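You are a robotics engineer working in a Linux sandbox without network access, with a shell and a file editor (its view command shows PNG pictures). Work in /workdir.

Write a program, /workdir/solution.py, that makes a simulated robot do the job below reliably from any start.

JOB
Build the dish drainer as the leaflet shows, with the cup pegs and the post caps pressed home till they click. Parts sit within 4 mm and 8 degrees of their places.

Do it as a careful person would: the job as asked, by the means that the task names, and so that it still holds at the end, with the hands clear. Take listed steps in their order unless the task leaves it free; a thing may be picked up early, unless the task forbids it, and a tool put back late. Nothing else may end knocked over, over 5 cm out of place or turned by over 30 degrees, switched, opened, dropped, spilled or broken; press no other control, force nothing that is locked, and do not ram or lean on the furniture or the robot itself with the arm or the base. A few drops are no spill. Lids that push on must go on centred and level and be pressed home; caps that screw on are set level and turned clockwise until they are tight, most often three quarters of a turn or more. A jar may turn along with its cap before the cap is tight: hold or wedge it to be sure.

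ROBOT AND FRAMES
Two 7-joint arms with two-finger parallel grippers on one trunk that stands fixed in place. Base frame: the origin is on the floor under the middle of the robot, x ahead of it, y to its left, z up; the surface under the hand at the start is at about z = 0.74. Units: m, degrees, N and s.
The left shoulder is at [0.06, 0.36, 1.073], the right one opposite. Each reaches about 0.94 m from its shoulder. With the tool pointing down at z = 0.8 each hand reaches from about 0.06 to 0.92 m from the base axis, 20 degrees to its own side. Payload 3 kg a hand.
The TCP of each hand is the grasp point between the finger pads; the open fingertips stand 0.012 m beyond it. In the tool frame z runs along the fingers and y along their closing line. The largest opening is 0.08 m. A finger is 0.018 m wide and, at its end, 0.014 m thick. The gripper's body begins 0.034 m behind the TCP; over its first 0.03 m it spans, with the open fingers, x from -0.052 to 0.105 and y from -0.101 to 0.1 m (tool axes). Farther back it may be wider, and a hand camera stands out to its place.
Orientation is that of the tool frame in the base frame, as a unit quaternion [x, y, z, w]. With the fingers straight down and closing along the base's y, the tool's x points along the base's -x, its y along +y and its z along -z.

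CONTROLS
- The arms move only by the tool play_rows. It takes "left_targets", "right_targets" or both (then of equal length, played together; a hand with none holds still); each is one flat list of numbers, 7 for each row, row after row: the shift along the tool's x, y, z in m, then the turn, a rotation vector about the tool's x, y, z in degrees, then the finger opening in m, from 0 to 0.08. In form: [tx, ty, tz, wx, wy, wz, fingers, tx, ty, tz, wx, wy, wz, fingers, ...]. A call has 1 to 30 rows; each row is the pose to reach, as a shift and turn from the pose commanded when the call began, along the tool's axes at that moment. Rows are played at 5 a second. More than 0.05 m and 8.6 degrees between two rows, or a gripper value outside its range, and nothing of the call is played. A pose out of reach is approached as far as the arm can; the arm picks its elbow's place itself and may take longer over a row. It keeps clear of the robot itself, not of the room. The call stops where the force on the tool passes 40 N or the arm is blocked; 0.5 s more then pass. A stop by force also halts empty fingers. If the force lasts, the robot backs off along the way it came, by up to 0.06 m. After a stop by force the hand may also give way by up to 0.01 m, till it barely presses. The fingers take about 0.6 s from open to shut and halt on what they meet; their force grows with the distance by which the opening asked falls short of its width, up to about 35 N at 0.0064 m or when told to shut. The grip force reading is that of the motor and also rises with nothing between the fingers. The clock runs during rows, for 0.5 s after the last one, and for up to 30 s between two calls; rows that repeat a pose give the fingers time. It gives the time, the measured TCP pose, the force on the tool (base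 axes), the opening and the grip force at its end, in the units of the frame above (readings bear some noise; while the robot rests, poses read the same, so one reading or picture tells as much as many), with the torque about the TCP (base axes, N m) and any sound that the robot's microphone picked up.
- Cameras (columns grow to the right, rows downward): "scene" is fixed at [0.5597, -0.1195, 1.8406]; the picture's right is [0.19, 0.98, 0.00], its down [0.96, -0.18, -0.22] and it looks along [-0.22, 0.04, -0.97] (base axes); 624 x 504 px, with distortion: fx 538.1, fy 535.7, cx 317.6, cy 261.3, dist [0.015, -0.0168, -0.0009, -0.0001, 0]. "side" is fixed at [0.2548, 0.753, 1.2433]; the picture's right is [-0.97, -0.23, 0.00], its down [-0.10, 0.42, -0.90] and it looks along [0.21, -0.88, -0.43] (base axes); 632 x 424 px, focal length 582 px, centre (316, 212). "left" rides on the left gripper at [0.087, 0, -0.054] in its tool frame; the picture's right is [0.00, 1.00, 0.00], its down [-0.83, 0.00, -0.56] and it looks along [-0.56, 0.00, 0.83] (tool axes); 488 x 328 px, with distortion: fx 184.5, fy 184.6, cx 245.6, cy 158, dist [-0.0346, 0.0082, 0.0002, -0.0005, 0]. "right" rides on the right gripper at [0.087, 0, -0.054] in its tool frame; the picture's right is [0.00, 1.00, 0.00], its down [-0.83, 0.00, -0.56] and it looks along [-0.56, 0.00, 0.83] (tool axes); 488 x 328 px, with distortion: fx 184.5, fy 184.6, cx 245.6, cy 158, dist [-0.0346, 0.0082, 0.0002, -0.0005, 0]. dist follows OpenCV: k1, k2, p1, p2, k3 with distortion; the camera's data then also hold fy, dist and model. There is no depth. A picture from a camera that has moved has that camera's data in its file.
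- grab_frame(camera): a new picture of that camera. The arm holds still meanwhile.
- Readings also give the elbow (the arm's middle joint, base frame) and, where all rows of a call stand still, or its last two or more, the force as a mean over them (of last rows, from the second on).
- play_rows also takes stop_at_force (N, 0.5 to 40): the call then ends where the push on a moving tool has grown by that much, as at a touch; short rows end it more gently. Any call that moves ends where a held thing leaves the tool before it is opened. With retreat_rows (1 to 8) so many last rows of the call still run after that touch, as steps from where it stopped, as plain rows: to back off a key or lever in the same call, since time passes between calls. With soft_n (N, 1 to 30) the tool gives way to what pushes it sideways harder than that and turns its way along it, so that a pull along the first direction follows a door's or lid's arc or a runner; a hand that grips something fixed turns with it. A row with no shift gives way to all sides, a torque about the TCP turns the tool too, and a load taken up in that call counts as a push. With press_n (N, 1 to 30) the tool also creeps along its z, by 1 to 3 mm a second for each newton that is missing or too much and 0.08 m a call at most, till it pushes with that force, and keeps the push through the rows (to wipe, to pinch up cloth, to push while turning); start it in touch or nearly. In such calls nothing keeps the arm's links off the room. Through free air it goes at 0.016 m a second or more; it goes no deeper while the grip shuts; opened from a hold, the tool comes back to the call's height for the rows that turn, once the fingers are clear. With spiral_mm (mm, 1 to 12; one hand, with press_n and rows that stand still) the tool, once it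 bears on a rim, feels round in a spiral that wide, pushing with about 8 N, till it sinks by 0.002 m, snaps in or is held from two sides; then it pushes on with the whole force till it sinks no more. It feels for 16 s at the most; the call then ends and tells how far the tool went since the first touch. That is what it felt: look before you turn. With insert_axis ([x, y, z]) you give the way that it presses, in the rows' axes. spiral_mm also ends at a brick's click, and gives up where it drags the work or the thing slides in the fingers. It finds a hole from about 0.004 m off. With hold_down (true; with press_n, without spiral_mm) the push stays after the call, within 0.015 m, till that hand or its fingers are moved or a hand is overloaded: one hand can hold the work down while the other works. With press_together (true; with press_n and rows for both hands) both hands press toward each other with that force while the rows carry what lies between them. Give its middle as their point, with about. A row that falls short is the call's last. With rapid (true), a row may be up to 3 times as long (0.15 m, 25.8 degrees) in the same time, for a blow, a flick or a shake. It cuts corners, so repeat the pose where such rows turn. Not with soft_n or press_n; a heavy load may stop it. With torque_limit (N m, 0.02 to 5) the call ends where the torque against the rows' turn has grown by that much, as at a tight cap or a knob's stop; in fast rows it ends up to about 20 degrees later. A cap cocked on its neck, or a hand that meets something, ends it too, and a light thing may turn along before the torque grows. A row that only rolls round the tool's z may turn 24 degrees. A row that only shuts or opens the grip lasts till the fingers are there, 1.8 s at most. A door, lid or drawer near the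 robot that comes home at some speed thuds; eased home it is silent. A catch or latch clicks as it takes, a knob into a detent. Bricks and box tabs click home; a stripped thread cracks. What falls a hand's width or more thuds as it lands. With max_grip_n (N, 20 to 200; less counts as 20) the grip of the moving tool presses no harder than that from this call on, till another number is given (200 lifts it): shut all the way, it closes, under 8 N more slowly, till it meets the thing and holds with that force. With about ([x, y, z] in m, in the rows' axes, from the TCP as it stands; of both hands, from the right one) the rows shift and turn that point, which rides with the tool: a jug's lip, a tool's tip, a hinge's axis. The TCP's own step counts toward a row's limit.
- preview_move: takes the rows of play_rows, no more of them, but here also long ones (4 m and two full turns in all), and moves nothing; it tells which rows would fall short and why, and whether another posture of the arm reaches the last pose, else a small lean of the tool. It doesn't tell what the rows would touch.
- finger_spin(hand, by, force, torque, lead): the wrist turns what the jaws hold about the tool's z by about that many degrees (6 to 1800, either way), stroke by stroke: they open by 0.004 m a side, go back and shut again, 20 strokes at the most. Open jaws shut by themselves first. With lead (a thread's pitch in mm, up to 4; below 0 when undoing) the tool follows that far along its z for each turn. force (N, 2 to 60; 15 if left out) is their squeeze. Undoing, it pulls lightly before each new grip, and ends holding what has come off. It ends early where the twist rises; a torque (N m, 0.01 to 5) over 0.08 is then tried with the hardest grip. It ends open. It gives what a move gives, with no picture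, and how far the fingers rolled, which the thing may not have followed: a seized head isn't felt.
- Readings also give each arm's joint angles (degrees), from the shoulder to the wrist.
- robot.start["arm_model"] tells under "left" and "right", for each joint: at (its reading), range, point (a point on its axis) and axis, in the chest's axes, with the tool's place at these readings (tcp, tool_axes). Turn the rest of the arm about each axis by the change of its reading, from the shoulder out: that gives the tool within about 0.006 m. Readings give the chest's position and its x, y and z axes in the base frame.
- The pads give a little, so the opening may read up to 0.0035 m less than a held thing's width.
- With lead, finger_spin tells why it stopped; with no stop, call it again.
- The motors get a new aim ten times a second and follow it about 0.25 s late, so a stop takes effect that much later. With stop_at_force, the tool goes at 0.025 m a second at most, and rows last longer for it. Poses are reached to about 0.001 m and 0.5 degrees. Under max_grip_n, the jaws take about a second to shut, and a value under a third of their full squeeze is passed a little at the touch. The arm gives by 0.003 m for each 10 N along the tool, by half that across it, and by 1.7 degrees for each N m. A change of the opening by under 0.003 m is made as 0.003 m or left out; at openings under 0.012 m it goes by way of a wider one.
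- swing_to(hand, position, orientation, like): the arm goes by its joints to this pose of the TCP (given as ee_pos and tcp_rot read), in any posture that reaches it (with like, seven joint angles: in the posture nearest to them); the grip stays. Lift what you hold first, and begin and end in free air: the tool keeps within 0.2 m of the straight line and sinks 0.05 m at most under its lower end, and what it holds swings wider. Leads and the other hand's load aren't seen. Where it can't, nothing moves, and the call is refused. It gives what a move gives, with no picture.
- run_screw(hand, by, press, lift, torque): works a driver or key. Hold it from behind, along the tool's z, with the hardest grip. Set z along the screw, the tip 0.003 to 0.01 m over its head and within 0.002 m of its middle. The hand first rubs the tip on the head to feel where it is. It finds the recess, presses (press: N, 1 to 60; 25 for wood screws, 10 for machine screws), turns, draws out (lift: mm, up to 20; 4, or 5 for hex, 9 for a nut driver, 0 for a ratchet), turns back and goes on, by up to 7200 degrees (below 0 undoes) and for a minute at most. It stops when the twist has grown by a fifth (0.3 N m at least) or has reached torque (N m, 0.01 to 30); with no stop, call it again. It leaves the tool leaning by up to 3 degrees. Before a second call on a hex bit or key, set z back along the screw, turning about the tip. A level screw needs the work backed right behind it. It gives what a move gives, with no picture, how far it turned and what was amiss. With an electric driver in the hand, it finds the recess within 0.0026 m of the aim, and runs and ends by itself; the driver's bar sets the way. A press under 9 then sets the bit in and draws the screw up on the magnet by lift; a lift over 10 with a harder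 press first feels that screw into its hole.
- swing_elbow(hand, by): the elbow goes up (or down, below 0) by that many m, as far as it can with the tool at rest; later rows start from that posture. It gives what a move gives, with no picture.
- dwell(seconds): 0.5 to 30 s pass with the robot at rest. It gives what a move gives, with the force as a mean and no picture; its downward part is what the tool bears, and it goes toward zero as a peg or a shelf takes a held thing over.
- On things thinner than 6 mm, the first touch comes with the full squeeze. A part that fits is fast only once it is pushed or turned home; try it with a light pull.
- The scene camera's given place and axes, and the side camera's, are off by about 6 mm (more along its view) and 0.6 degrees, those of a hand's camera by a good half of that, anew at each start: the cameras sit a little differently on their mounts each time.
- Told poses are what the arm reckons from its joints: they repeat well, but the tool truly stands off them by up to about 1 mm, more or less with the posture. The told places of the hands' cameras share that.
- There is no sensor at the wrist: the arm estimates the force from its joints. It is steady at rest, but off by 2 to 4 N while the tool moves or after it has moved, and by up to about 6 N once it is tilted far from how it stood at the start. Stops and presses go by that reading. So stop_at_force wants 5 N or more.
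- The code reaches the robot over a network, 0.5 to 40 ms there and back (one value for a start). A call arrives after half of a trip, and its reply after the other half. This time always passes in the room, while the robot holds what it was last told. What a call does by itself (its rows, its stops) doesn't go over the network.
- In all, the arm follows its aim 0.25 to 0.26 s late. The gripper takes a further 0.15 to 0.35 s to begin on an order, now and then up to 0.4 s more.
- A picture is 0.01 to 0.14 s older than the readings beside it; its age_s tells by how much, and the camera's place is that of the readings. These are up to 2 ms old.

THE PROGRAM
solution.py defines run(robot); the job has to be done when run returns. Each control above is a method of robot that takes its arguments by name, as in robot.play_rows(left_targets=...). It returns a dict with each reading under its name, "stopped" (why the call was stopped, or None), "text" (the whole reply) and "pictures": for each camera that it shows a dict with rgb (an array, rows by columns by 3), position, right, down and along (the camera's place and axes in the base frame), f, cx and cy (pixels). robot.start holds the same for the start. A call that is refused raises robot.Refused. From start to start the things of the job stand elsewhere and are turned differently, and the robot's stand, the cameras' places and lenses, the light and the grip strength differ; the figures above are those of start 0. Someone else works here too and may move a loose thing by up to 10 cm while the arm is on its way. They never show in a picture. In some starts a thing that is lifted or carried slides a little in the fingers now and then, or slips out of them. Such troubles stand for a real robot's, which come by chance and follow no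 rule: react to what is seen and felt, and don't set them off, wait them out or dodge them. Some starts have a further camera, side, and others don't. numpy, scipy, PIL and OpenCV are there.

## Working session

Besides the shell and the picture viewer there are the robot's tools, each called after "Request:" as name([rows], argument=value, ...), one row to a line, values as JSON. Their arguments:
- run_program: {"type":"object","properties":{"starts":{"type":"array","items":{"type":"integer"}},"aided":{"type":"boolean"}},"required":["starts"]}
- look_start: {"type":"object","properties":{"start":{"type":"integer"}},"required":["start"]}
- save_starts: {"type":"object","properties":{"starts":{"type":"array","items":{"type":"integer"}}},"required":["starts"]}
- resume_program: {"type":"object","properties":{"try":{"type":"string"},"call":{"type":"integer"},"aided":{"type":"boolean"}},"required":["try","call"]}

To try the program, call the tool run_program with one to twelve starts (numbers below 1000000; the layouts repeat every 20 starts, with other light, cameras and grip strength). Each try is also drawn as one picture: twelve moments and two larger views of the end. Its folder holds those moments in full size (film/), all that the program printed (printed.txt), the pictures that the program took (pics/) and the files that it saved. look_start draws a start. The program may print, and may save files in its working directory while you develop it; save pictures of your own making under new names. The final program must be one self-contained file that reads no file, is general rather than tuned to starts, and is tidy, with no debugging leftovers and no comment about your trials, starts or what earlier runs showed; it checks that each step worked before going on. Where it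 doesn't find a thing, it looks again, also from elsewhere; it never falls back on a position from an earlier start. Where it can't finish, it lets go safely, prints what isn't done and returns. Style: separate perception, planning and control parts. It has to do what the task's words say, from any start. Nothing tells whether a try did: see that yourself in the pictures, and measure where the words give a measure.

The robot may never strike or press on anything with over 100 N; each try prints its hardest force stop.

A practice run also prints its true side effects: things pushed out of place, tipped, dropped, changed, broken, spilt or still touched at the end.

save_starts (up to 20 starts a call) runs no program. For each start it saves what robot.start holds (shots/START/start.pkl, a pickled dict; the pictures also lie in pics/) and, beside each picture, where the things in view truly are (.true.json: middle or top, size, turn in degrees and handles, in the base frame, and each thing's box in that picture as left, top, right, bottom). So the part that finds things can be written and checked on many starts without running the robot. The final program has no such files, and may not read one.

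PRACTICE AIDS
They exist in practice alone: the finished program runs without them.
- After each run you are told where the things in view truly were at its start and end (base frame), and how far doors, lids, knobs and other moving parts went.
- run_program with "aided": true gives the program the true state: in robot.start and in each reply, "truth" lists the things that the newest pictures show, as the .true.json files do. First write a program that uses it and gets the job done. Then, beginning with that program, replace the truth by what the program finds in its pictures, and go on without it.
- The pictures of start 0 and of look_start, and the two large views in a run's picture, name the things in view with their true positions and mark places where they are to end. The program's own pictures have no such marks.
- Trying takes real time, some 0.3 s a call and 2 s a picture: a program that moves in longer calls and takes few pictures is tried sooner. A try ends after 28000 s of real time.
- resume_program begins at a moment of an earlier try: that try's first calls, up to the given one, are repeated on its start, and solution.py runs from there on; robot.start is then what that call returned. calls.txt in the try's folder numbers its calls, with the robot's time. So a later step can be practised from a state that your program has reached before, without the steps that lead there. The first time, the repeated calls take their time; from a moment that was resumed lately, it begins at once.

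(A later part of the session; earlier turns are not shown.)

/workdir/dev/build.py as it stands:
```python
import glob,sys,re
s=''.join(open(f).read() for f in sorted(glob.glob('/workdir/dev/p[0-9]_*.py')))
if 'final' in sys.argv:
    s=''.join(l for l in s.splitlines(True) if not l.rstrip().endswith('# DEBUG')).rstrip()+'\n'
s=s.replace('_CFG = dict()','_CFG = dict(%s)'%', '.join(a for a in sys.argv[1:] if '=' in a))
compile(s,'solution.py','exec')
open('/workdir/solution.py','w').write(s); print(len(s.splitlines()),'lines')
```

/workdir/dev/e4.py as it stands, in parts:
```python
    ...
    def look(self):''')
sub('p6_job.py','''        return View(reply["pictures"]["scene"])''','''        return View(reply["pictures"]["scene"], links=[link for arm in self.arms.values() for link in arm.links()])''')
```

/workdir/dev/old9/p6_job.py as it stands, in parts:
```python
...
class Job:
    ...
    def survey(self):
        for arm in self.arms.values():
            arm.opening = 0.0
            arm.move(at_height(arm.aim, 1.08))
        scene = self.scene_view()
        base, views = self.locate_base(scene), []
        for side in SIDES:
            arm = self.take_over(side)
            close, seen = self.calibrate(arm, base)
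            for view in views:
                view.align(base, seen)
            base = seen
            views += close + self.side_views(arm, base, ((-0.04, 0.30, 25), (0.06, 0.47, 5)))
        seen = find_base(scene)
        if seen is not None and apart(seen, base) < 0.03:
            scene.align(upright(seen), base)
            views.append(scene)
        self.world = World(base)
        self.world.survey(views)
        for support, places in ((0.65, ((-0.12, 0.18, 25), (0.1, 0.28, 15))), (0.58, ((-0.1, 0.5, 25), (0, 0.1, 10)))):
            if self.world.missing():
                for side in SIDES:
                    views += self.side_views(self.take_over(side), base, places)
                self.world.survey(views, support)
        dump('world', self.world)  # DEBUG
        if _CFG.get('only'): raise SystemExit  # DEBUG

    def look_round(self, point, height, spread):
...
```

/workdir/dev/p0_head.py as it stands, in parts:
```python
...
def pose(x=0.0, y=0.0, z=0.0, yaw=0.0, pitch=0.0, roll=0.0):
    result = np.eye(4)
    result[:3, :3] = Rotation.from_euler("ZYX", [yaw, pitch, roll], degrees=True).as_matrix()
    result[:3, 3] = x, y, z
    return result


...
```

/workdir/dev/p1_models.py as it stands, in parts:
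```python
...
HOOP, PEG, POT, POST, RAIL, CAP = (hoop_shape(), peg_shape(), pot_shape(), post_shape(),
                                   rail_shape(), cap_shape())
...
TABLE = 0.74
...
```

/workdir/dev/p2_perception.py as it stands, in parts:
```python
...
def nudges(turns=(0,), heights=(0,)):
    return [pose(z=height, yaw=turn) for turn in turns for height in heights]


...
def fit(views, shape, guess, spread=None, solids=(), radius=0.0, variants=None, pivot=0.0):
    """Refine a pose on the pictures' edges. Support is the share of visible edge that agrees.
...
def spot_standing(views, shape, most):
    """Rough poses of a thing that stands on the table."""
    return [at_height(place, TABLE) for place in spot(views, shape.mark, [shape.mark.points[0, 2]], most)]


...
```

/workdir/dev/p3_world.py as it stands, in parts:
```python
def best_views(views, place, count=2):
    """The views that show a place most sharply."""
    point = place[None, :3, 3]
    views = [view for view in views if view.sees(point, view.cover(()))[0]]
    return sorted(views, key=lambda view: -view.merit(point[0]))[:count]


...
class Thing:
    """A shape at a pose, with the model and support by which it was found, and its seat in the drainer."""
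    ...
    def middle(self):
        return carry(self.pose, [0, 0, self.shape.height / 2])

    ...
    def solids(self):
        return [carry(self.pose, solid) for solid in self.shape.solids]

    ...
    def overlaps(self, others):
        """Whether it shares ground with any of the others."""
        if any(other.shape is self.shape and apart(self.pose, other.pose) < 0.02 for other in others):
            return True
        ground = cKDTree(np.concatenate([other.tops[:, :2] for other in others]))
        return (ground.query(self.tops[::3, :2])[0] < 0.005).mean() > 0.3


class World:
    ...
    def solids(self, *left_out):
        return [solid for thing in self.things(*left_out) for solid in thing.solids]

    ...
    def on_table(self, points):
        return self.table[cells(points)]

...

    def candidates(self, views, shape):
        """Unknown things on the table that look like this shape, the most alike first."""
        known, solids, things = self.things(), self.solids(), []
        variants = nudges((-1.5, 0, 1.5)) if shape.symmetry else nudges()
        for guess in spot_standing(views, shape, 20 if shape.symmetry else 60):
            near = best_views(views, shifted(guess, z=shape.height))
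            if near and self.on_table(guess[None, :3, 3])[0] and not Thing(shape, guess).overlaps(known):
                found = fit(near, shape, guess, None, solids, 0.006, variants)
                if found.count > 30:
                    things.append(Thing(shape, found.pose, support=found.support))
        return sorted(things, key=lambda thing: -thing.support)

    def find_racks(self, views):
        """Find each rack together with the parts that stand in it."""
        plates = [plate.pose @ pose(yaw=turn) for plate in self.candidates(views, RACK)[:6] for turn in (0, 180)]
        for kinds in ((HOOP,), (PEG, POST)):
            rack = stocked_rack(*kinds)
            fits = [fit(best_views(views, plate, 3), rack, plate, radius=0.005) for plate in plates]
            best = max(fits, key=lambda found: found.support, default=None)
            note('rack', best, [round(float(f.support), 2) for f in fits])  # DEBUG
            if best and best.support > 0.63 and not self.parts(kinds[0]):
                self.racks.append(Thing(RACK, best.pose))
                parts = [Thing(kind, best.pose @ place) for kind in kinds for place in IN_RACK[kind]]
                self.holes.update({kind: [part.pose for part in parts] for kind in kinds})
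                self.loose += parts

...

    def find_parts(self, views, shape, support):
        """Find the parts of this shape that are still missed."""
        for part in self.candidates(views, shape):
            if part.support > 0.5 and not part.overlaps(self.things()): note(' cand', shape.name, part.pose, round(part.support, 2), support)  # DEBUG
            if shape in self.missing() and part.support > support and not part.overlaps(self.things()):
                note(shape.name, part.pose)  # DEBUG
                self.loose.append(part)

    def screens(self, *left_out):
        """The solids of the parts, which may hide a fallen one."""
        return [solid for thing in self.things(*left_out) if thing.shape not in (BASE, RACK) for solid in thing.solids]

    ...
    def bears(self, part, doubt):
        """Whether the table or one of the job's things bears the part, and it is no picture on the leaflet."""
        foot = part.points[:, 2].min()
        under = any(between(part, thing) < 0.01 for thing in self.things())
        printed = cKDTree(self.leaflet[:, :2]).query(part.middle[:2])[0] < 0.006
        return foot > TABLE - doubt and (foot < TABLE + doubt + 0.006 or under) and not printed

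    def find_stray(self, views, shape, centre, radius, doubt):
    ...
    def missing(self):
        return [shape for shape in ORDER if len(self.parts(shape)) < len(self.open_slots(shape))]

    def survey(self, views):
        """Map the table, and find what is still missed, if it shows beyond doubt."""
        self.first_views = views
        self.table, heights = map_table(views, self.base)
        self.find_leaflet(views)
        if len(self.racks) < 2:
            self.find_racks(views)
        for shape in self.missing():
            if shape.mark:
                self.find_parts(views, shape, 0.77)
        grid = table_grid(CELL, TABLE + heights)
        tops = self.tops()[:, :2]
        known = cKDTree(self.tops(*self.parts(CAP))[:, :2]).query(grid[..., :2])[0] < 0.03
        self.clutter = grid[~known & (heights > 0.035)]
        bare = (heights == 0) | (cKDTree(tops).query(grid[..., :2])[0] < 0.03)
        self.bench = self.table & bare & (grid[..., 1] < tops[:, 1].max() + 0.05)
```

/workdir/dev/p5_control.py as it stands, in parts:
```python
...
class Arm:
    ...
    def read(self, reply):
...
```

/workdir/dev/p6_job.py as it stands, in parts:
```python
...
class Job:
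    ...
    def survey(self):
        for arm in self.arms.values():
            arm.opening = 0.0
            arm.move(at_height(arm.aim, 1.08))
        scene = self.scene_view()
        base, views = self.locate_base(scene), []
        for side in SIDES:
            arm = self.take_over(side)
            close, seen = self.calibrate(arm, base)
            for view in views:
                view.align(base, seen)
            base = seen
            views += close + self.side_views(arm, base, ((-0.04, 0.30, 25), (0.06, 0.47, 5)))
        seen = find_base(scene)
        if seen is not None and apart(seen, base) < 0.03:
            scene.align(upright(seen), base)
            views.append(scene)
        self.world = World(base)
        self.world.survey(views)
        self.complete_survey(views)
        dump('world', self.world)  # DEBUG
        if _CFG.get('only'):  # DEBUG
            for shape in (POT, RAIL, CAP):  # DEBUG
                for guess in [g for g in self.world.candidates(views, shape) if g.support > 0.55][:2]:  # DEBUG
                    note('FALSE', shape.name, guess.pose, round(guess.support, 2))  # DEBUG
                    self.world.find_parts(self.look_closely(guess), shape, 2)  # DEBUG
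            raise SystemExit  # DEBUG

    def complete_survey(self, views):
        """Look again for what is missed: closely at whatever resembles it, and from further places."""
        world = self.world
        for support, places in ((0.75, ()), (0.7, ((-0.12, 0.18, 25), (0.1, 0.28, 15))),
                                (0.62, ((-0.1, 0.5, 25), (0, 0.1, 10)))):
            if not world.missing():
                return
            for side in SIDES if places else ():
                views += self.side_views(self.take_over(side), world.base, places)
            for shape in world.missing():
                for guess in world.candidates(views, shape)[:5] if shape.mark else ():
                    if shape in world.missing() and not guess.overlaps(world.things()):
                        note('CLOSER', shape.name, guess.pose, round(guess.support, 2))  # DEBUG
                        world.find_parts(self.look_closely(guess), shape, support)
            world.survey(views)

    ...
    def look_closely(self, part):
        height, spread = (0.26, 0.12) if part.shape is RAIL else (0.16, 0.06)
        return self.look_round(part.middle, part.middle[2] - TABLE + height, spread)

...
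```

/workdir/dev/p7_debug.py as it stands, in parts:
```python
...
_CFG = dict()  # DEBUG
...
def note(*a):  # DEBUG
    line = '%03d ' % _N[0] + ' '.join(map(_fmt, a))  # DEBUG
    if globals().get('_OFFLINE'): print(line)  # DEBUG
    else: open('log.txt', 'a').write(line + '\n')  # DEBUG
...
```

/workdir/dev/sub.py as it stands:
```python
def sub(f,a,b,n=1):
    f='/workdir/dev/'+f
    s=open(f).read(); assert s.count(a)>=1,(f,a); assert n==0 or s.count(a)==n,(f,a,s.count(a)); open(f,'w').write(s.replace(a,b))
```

```bash
cd /workdir; for f in runs/032*/log.txt; do echo == $f; grep -E 'CLOSER|FALSE| cand' $f | awk '!(/cand/ && $(NF-1)>0.77 && $NF==0.77)' | cut -c1-90 | sed 's/ 0.7400//'; done
```

```text
== runs/032_start106/log.txt
015  cand post cap (0.4975 0.5027 -0.0) 0.64 0.77
015  cand post cap (0.4978 0.4312 -0.0) 0.63 0.77
015  cand post cap (0.5640 0.4401 0.0) 0.57 0.77
015  cand post cap (0.4081 0.4939 -0.0) 0.54 0.77
015  cand post cap (0.2825 0.4511 0.0) 0.53 0.77
015  cand post cap (0.5635 0.4515 0.0) 0.52 0.77
015  cand post cap (0.6578 0.5172 -0.0) 0.51 0.77
015 FALSE post cap (0.4975 0.5027 -0.0) 0.64
020  cand post cap (0.5008 0.5077 0.0) 0.54 2
020  cand post cap (0.4970 0.4339 -0.0) 0.54 2
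020  cand post cap (0.7698 0.4606 0.0) 0.54 2
020  cand post cap (0.8552 0.3799 0.0) 0.54 2
020  cand post cap (0.8531 0.3735 -0.0) 0.54 2
020  cand post cap (0.4842 0.4335 0.0) 0.51 2
020 FALSE post cap (0.4978 0.4312 -0.0) 0.63
025  cand post cap (0.7724 -0.0795 -0.0) 0.64 2
025  cand post cap (0.4821 0.5086 0.0) 0.6 2
025  cand post cap (0.4834 0.4347 -0.0) 0.52 2
025  cand post cap (0.5000 0.5068 0.0) 0.51 2
== runs/032_start108/log.txt
015  cand post cap (0.7350 0.2209 0.0) 0.75 0.77
015  cand post cap (0.7045 0.4049 0.0) 0.67 0.77
015  cand post cap (0.5996 0.5528 -0.0) 0.62 0.77
015  cand post cap (0.4594 -0.2996 0.0) 0.56 0.77
015  cand post cap (0.5769 0.5537 0.0) 0.56 0.77
015  cand post cap (0.9352 0.0454 0.0) 0.53 0.77
015 CLOSER post cap (0.7350 0.2209 0.0) 0.75
020  cand post cap (0.7338 0.2202 0.0) 1.0 0.75
020  cand post cap (0.7032 0.4043 -0.0) 0.92 0.75
020  cand post cap (0.6609 0.4908 0.0) 0.53 0.75
020 FALSE post cap (0.5996 0.5528 -0.0) 0.62
025  cand post cap (0.9492 0.4293 -0.0) 0.65 2
025  cand post cap (0.5799 0.5602 0.0) 0.64 2
025  cand post cap (0.7438 0.1732 -0.0) 0.62 2
025  cand post cap (0.7288 0.5266 -0.0) 0.58 2
025  cand post cap (0.5807 0.4880 -0.0) 0.55 2
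025  cand post cap (0.5995 0.4847 -0.0) 0.51 2
025 FALSE post cap (0.4594 -0.2996 0.0) 0.56
== runs/032_start112/log.txt
015  cand side rail (0.6344 0.3022 -89.8) 0.56 0.77
015  cand side rail (0.6766 0.3023 -89.8) 0.53 0.77
015  cand side rail (0.5821 0.3023 -89.8) 0.51 0.77
015  cand side rail (0.5636 0.3023 -90.0) 0.5 0.77
015  cand post cap (0.4964 0.3854 -0.0) 0.63 0.77
015  cand post cap (0.4050 0.4487 -0.0) 0.57 0.77
015  cand post cap (0.4350 0.4482 -0.0) 0.57 0.77
015  cand post cap (0.4727 0.4529 -0.0) 0.54 0.77
015  cand post cap (0.4739 0.3813 -0.0) 0.53 0.77
015  cand post cap (0.3979 0.3218 -0.0) 0.52 0.77
015  cand post cap (0.4596 0.3225 0.0) 0.52 0.77
015  cand post cap (0.9471 -0.3130 -0.0) 0.52 0.77
015  cand post cap (0.9462 -0.2879 0.0) 0.5 0.77
015 FALSE side rail (0.6344 0.3022 -89.8) 0.56
020 FALSE post cap (0.4964 0.3854 -0.0) 0.63
025  cand post cap (0.8558 0.4037 0.0) 0.65 2
025  cand post cap (0.7073 -0.0206 0.0) 0.61 2
025  cand post cap (0.4807 0.4575 0.0) 0.57 2
025  cand post cap (0.4993 0.4570 -0.0) 0.54 2
025  cand post cap (0.7270 -0.0461 -0.0) 0.53 2
025 FALSE post cap (0.4050 0.4487 -0.0) 0.57
030  cand post cap (0.4781 0.3882 -0.0) 0.59 2
030  cand post cap (0.5585 0.5085 0.0) 0.52 2
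== runs/032_start113/log.txt
015  cand cutlery pot (0.3990 -0.4065 0.0) 0.62 0.77
015  cand cutlery pot (0.3098 -0.4264 -0.0) 0.56 0.77
015  cand post cap (0.4706 0.4385 0.0) 0.6 0.77
015  cand post cap (0.4960 0.4348 0.0) 0.59 0.77
015  cand post cap (0.2789 0.4595 -0.0) 0.57 0.77
015  cand post cap (0.2783 0.4874 0.0) 0.53 0.77
015  cand post cap (0.4781 0.5062 0.0) 0.52 0.77
015  cand post cap (0.8279 -0.0459 -0.0) 0.51 0.77
015  cand post cap (0.4341 0.5059 -0.0) 0.51 0.77
015  cand post cap (0.4045 0.5078 -0.0) 0.51 0.77
015 CLOSER cutlery pot (0.3990 -0.4065 0.0) 0.62
020  cand cutlery pot (0.3994 -0.4054 -0.0) 0.8 0.75
020  cand cutlery pot (0.3097 -0.4251 -0.0) 0.79 0.75
024 FALSE post cap (0.4705 0.4386 0.0) 0.59
029  cand post cap (0.7502 -0.0486 -0.0) 0.67 2
029  cand post cap (0.4974 0.5068 -0.0) 0.54 2
029 FALSE post cap (0.4960 0.4348 0.0) 0.59
034  cand post cap (0.7229 -0.0524 0.0) 0.62 2
034  cand post cap (0.7174 -0.0403 -0.0) 0.55 2
034  cand post cap (0.8395 0.5020 -0.0) 0.54 2
034  cand post cap (0.7092 -0.0150 0.0) 0.53 2
034  cand post cap (0.4804 0.5079 0.0) 0.52 2
034  cand post cap (0.8414 0.5173 0.0) 0.52 2
034  cand post cap (0.5000 0.5071 -0.0) 0.51 2
== runs/032_start114/log.txt
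015  cand side rail (0.2875 -0.2249 -0.8) 0.7 0.77
015  cand side rail (0.6143 0.1983 -89.8) 0.65 0.77
015  cand side rail (0.5715 0.1982 -89.8) 0.63 0.77
015  cand side rail (0.6400 0.1984 -89.8) 0.63 0.77
015  cand side rail (0.7518 0.1986 -89.9) 0.62 0.77
015  cand side rail (0.6846 0.1985 -89.8) 0.61 0.77
015  cand side rail (0.5039 0.1981 -89.9) 0.6 0.77
015  cand side rail (0.7141 0.1985 -89.8) 0.58 0.77
015  cand post cap (0.4988 0.2826 -0.0) 0.6 0.77
015  cand post cap (0.3544 0.5308 -0.0) 0.59 0.77
015  cand post cap (0.2913 -0.0368 0.0) 0.57 0.77
015  cand post cap (0.3953 0.2187 -0.0) 0.56 0.77
015  cand post cap (0.4990 0.3542 0.0) 0.54 0.77
015  cand post cap (0.4786 0.3535 -0.0) 0.54 0.77
015  cand post cap (0.4382 0.3522 -0.0) 0.52 0.77
015  cand post cap (0.4824 0.5377 0.0) 0.52 0.77
015  cand post cap (0.6757 -0.7312 0.0) 0.51 0.77
015  cand post cap (0.4763 0.2794 -0.0) 0.51 0.77
015 CLOSER side rail (0.2875 -0.2249 -0.8) 0.7
020  cand side rail (0.2882 -0.2243 -0.9) 0.85 0.75
020  cand side rail (0.6142 -0.2561 0.2) 0.52 0.75
020 FALSE side rail (0.6143 0.1983 -89.8) 0.65
025 FALSE side rail (0.5715 0.1982 -89.8) 0.63
030  cand side rail (0.6380 0.2009 -89.8) 0.59 2
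030  cand side rail (0.5732 0.2006 -89.8) 0.56 2
030  cand side rail (0.6928 -0.1427 -6.4) 0.53 2
030  cand side rail (0.6715 0.2010 -89.8) 0.52 2
030 FALSE post cap (0.4988 0.2826 -0.0) 0.6
035  cand post cap (0.4820 0.3549 -0.0) 0.55 2
035 FALSE post cap (0.3544 0.5308 -0.0) 0.59
040  cand post cap (0.7386 -0.1956 -0.0) 0.78 2
040  cand post cap (0.6935 0.4916 0.0) 0.71 2
040  cand post cap (0.8341 -0.2303 0.0) 0.67 2
040  cand post cap (0.3974 0.2302 -0.0) 0.6 2
040  cand post cap (0.6374 0.4961 0.0) 0.59 2
040  cand post cap (0.4337 0.2865 -0.0) 0.59 2
040  cand post cap (0.3998 0.2884 -0.0) 0.59 2
040  cand post cap (0.5955 0.3345 0.0) 0.57 2
040  cand post cap (0.4985 0.2846 -0.0) 0.57 2
040  cand post cap (0.3077 0.2930 0.0) 0.57 2
040  cand post cap (0.5040 0.4664 -0.0) 0.55 2
040  cand post cap (0.6979 0.4556 0.0) 0.54 2
040  cand post cap (0.4114 0.3615 0.0) 0.54 2
040  cand post cap (0.3621 0.1793 0.0) 0.53 2
040  cand post cap (0.5035 0.4341 0.0) 0.52 2
040  cand post cap (0.4411 0.3551 0.0) 0.52 2
040  cand post cap (0.3121 0.3626 -0.0) 0.52 2
040  cand post cap (0.3580 0.4843 -0.0) 0.51 2
== runs/032_start115/log.txt
015  cand side rail (0.6435 -0.3143 0.1) 0.54 0.77
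015  cand post cap (0.3997 0.2705 0.0) 0.67 0.77
015  cand post cap (0.4975 0.4055 0.0) 0.62 0.77
015  cand post cap (0.4968 0.3333 -0.0) 0.59 0.77
015  cand post cap (0.4754 0.4028 -0.0) 0.58 0.77
015  cand post cap (0.4634 0.2705 -0.0) 0.58 0.77
015  cand post cap (0.9474 -0.3665 -0.0) 0.56 0.77
015  cand post cap (0.5194 0.4595 0.0) 0.55 0.77
015  cand post cap (0.4374 0.3982 -0.0) 0.54 0.77
015  cand post cap (0.4913 0.2696 0.0) 0.51 0.77
015  cand post cap (0.3091 0.3406 -0.0) 0.51 0.77
015  cand post cap (0.8178 -0.6790 0.0) 0.51 0.77
015 FALSE post cap (0.3997 0.2705 0.0) 0.67
020  cand post cap (0.4801 0.3993 0.0) 0.51 2
020 FALSE post cap (0.4975 0.4055 0.0) 0.62
025  cand post cap (0.8581 0.2737 -0.0) 0.67 2
025  cand post cap (0.6913 0.4238 -0.0) 0.61 2
025  cand post cap (0.6714 0.4212 0.0) 0.6 2
025  cand post cap (0.4802 0.3351 0.0) 0.55 2
025  cand post cap (0.8560 0.2601 -0.0) 0.55 2
== runs/032_start116/log.txt
015  cand post cap (0.4953 0.4552 -0.0) 0.64 0.77
015  cand post cap (0.8188 -0.6297 -0.0) 0.53 0.77
015  cand post cap (0.4949 0.3842 0.0) 0.53 0.77
015  cand post cap (0.7552 -0.6301 -0.0) 0.51 0.77
015  cand post cap (0.7387 -0.6299 0.0) 0.51 0.77
015 FALSE post cap (0.4953 0.4552 -0.0) 0.64
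020  cand post cap (0.6543 0.4164 -0.0) 0.57 2
020  cand post cap (0.8400 0.3249 0.0) 0.57 2
020  cand post cap (0.4845 0.3851 0.0) 0.54 2
020  cand post cap (0.8616 0.3084 -0.0) 0.54 2
020  cand post cap (0.7237 0.4724 -0.0) 0.52 2
020  cand post cap (0.5007 0.3827 0.0) 0.51 2
020  cand post cap (0.7646 0.4103 -0.0) 0.51 2
020  cand post cap (0.5011 0.4535 -0.0) 0.51 2
020  cand post cap (0.8664 0.3396 -0.0) 0.51 2
020  cand post cap (0.8683 0.3335 0.0) 0.51 2
== runs/032_start117/log.txt
015  cand side rail (0.7373 0.3014 -89.7) 0.5 0.77
015  cand post cap (0.4960 0.4540 -0.0) 0.6 0.77
015  cand post cap (0.4956 0.3833 0.0) 0.58 0.77
015  cand post cap (0.4697 0.3821 0.0) 0.54 0.77
015  cand post cap (0.5622 0.3956 -0.0) 0.54 0.77
015  cand post cap (0.5608 0.4837 0.0) 0.54 0.77
015  cand post cap (0.3116 0.3678 -0.0) 0.53 0.77
015  cand post cap (0.2825 0.4007 -0.0) 0.53 0.77
015 FALSE post cap (0.4960 0.4540 -0.0) 0.6
020  cand post cap (0.4786 0.3887 -0.0) 0.6 2
020  cand post cap (0.8603 0.3230 -0.0) 0.59 2
020  cand post cap (0.6571 0.4152 0.0) 0.59 2
020  cand post cap (0.8642 0.3084 0.0) 0.52 2
020 FALSE post cap (0.4956 0.3833 0.0) 0.58
025  cand post cap (0.4738 0.4564 0.0) 0.68 2
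025  cand post cap (0.8447 0.4539 -0.0) 0.6 2
025  cand post cap (0.7198 -0.0843 -0.0) 0.58 2
025  cand post cap (0.7279 -0.0949 0.0) 0.55 2
025  cand post cap (0.5590 0.5072 -0.0) 0.55 2
== runs/032_start118/log.txt
015  cand side rail (0.4703 -0.0138 -4.2) 0.74 0.77
015  cand side rail (0.7921 -0.0653 7.2) 0.54 0.77
015  cand side rail (0.7846 -0.0044 7.2) 0.5 0.77
015  cand post cap (0.6009 0.5527 -0.0) 0.67 0.77
015  cand post cap (0.5997 0.4820 -0.0) 0.55 0.77
015  cand post cap (0.5826 0.5521 0.0) 0.55 0.77
015  cand post cap (0.6657 0.5235 0.0) 0.51 0.77
015 CLOSER side rail (0.4703 -0.0138 -4.2) 0.74
020  cand side rail (0.4712 -0.0136 -4.1) 0.99 0.75
020 FALSE post cap (0.4133 -0.4252 0.0) 0.81
025 FALSE post cap (0.6009 0.5527 -0.0) 0.67
030  cand post cap (0.7484 0.5188 -0.0) 0.54 2
030  cand post cap (0.5813 0.5580 -0.0) 0.54 2
030  cand post cap (0.5975 0.4836 -0.0) 0.53 2
030  cand post cap (0.7317 0.5247 -0.0) 0.51 2
== runs/032_start119/log.txt
015  cand side rail (0.7131 0.1994 -89.9) 0.5 0.77
015  cand side rail (0.7519 0.1995 -89.9) 0.5 0.77
015  cand post cap (0.4964 0.3547 -0.0) 0.62 0.77
015  cand post cap (0.4961 0.2824 0.0) 0.57 0.77
015  cand post cap (0.4741 0.3533 -0.0) 0.57 0.77
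015  cand post cap (0.4749 0.2798 0.0) 0.54 0.77
015 FALSE post cap (0.4964 0.3547 -0.0) 0.62
020  cand post cap (0.6516 0.3166 0.0) 0.54 2
020  cand post cap (0.6515 0.3167 -0.0) 0.53 2
020  cand post cap (0.6765 0.3738 -0.0) 0.53 2
020  cand post cap (0.4860 0.2842 0.0) 0.51 2
020  cand post cap (0.5024 0.2833 0.0) 0.51 2
020 FALSE post cap (0.4961 0.2824 0.0) 0.57
025  cand post cap (0.4827 0.3567 -0.0) 0.54 2
025  cand post cap (0.5020 0.2852 0.0) 0.51 2
```

```bash
cd /workdir/dev; python3 - <<'EOF'
from sub import sub
s=open('p3_world.py').read()
a=s.index('    def candidates(self, views, shape):'); b=s.index('    def find_racks(self, views):')
s=s[:a]+'''    def is_printed(self, point):
        """Whether a point lies under the leaflet, whose pictures show the parts too."""
        return cKDTree(self.leaflet[:, :2]).query(point[:2])[0] < 0.006

    def standing(self, views, guess, radius):
        """A thing that stands on the table within the radius of a guess, as these views show it."""
        shape, near = guess.shape, best_views(views, pose(*guess.middle))
        variants = nudges((-1.5, 0, 1.5)) if shape.symmetry else nudges()
        found = fit(near, shape, guess.pose, None, self.solids(guess), radius, variants)
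        return Thing(shape, found.pose, support=found.support * (found.count > 30))

    def candidates(self, views, shape):
        """Unknown things on the table that look like this shape, the most alike first."""
        known = self.things()
        guesses = [Thing(shape, place) for place in spot_standing(views, shape, 20 if shape.symmetry else 60)]
        things = [self.standing(views, guess, 0.006) for guess in guesses
                  if self.on_table(guess.middle[None])[0] and not self.is_printed(guess.middle)
                  and not guess.overlaps(known)]
        return sorted(things, key=lambda thing: -thing.support)

'''+s[b:]
a=s.index('    def find_parts(self, views, shape, support):'); b=s.index('    def screens(self')
s=s[:a]+'''    def admit(self, part, support):
        """Enter a standing part, if one like it is missed and it shows with this support."""
        if part.shape in self.missing() and part.support > support and not part.overlaps(self.things()):
            note(part.shape.name, part.pose, round(part.support, 2))  # DEBUG
            self.loose.append(part)

'''+s[b:]
open('p3_world.py','w').write(s)
sub('p3_world.py','''        printed = cKDTree(self.leaflet[:, :2]).query(part.middle[:2])[0] < 0.006
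        return foot > TABLE - doubt and (foot < TABLE + doubt + 0.006 or under) and not printed
''','''        return foot > TABLE - doubt and (foot < TABLE + doubt + 0.006 or under) and not self.is_printed(part.middle)
''')
sub('p3_world.py','''            if shape.mark:
                self.find_parts(views, shape, 0.77)
''','''            for part in self.candidates(views, shape) if shape.mark else ():
                self.admit(part, 0.77)
''')
sub('p6_job.py','''        if _CFG.get('only'):  # DEBUG
            for shape in (POT, RAIL, CAP):  # DEBUG
                for guess in [g for g in self.world.candidates(views, shape) if g.support > 0.55][:2]:  # DEBUG
                    note('FALSE', shape.name, guess.pose, round(guess.support, 2))  # DEBUG
                    self.world.find_parts(self.look_closely(guess), shape, 2)  # DEBUG
            raise SystemExit  # DEBUG
''','''        if _CFG.get('only'): raise SystemExit  # DEBUG
''')
sub('p6_job.py','''world.find_parts(self.look_closely(guess), shape, support)''','''world.admit(world.standing(self.look_closely(guess), guess, 0.012), support)''')
sub('p6_job.py','''((0.75, ()), (0.7, (''','''((0.72, ()), (0.68, (''')
EOF
grep -n "refresh" -A10 p3_world.py | head -14; python3 build.py; cat lib.py
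```

```text
209:    def refresh(self, views, centre):
210-        """Follow the parts on the table near a place, which a falling part may have shifted."""
211-        for part in self.loose:
212-            if part.shape.mark and not part.fallen and np.linalg.norm((part.middle - centre)[:2]) < 0.25:
213-                variants = nudges((-4, -2, 0, 2, 4)) if part.shape is RAIL else nudges()
214-                near = best_views(views, part.pose, 3)
215-                found = fit(near, part.shape, part.pose, None, self.solids(part), 0.015, variants)
216-                if found.support > 0.65 and found.count > 40:
217-                    part.pose = found.pose
218-
219-    def fits_in_holes(self, views, shape):
2545 lines
import pickle,glob,sys,time
exec(''.join(open(f).read() for f in sorted(glob.glob('/workdir/dev/p[0-9]_*.py'))))
_OFFLINE=True
from mont import mont
np.set_printoptions(precision=4,suppress=True,linewidth=200)
SH={s.name:s for s in ORDER}
def ld(f):
    p=pickle.load(open(f,'rb'))
    if isinstance(p,dict) and 'png' in p: p['rgb']=cv2.imdecode(p['png'],1)
    return p
def lv(f,mount=None):
    p=ld(f); return View(p,p.get('mount',np.eye(4)) if mount is None else mount,p.get('w'))
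def lw(f):
    d=ld(f); w=World(d['base']); w.racks=[Thing(RACK,p) for p in d['racks']]; w.loose=[Thing(SH[n],p) for n,p in d['loose']]
    w.built={(SH[n],i):ON_BASE[SH[n]][i] for n,i in d["built"]}; w.holes={SH[n]:h for n,h in d.get('holes',{}).items()} or {k:[r.pose@p for kk in ks for p in IN_RACK[kk]] for r,ks in zip(w.racks,((HOOP,),(PEG,POST))) for k in ks}; w.table=d['table']; w.bench=d.get('bench',w.table); w.clutter=d['clutter']; w.leaflet=d.get('leaflet',w.leaflet); return w
def draw(view,items,sc=2,solids=(),crop=None):
    im=cv2.resize(np.clip(view.rgb,0,255).astype(np.uint8)[:,:,::-1],None,fx=sc,fy=sc,interpolation=cv2.INTER_CUBIC)
    cov=view.cover(solids)
    for sh,pl in items:
        e,px,n=view.visible_edges(sh,pl,cov)
        if len(px)==0: continue
        off,cl=trace(view,px,n,e.cue,1.25)
        for p,o,c in zip(px,off,cl):
            q=(p+.5)*sc-.5
            cv2.circle(im,(int(round(q[0]*8)),int(round(q[1]*8))),8 if sc>2 else 4,(0,255,0) if c and abs(o)<.8 else (0,0,255),-1,cv2.LINE_AA,3)
    if crop: im=im[crop[2]*sc:crop[3]*sc,crop[0]*sc:crop[1]*sc]
    return im
def xy(T): return '(%.4f %.4f %.4f %.1f)'%(*T[:3,3],heading(T))
def topmap(w,p,extra=(),half=.2,px=480):
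    t=np.r_[w.tops(p),w.clutter]; t=t[np.argsort(t[:,2])]; im=np.full((px,px,3),255,np.uint8); s=px/2/half
    cm=cv2.applyColorMap(np.arange(256,dtype=np.uint8)[None],cv2.COLORMAP_VIRIDIS)[0]
    def at(q): return (int(px/2-(q[1]-p.middle[1])*s),int(px/2-(q[0]-p.middle[0])*s))
    for q in t: cv2.circle(im,at(q),2,tuple(map(int,cm[int(np.clip((q[2]-.74)/.14,0,1)*255)])),-1)
    for q in p.tops: cv2.circle(im,at(q),1,(0,0,255),-1)
    for pts in extra:
        for q in pts: cv2.circle(im,at(q),1,(255,0,255),-1)
    return im
```

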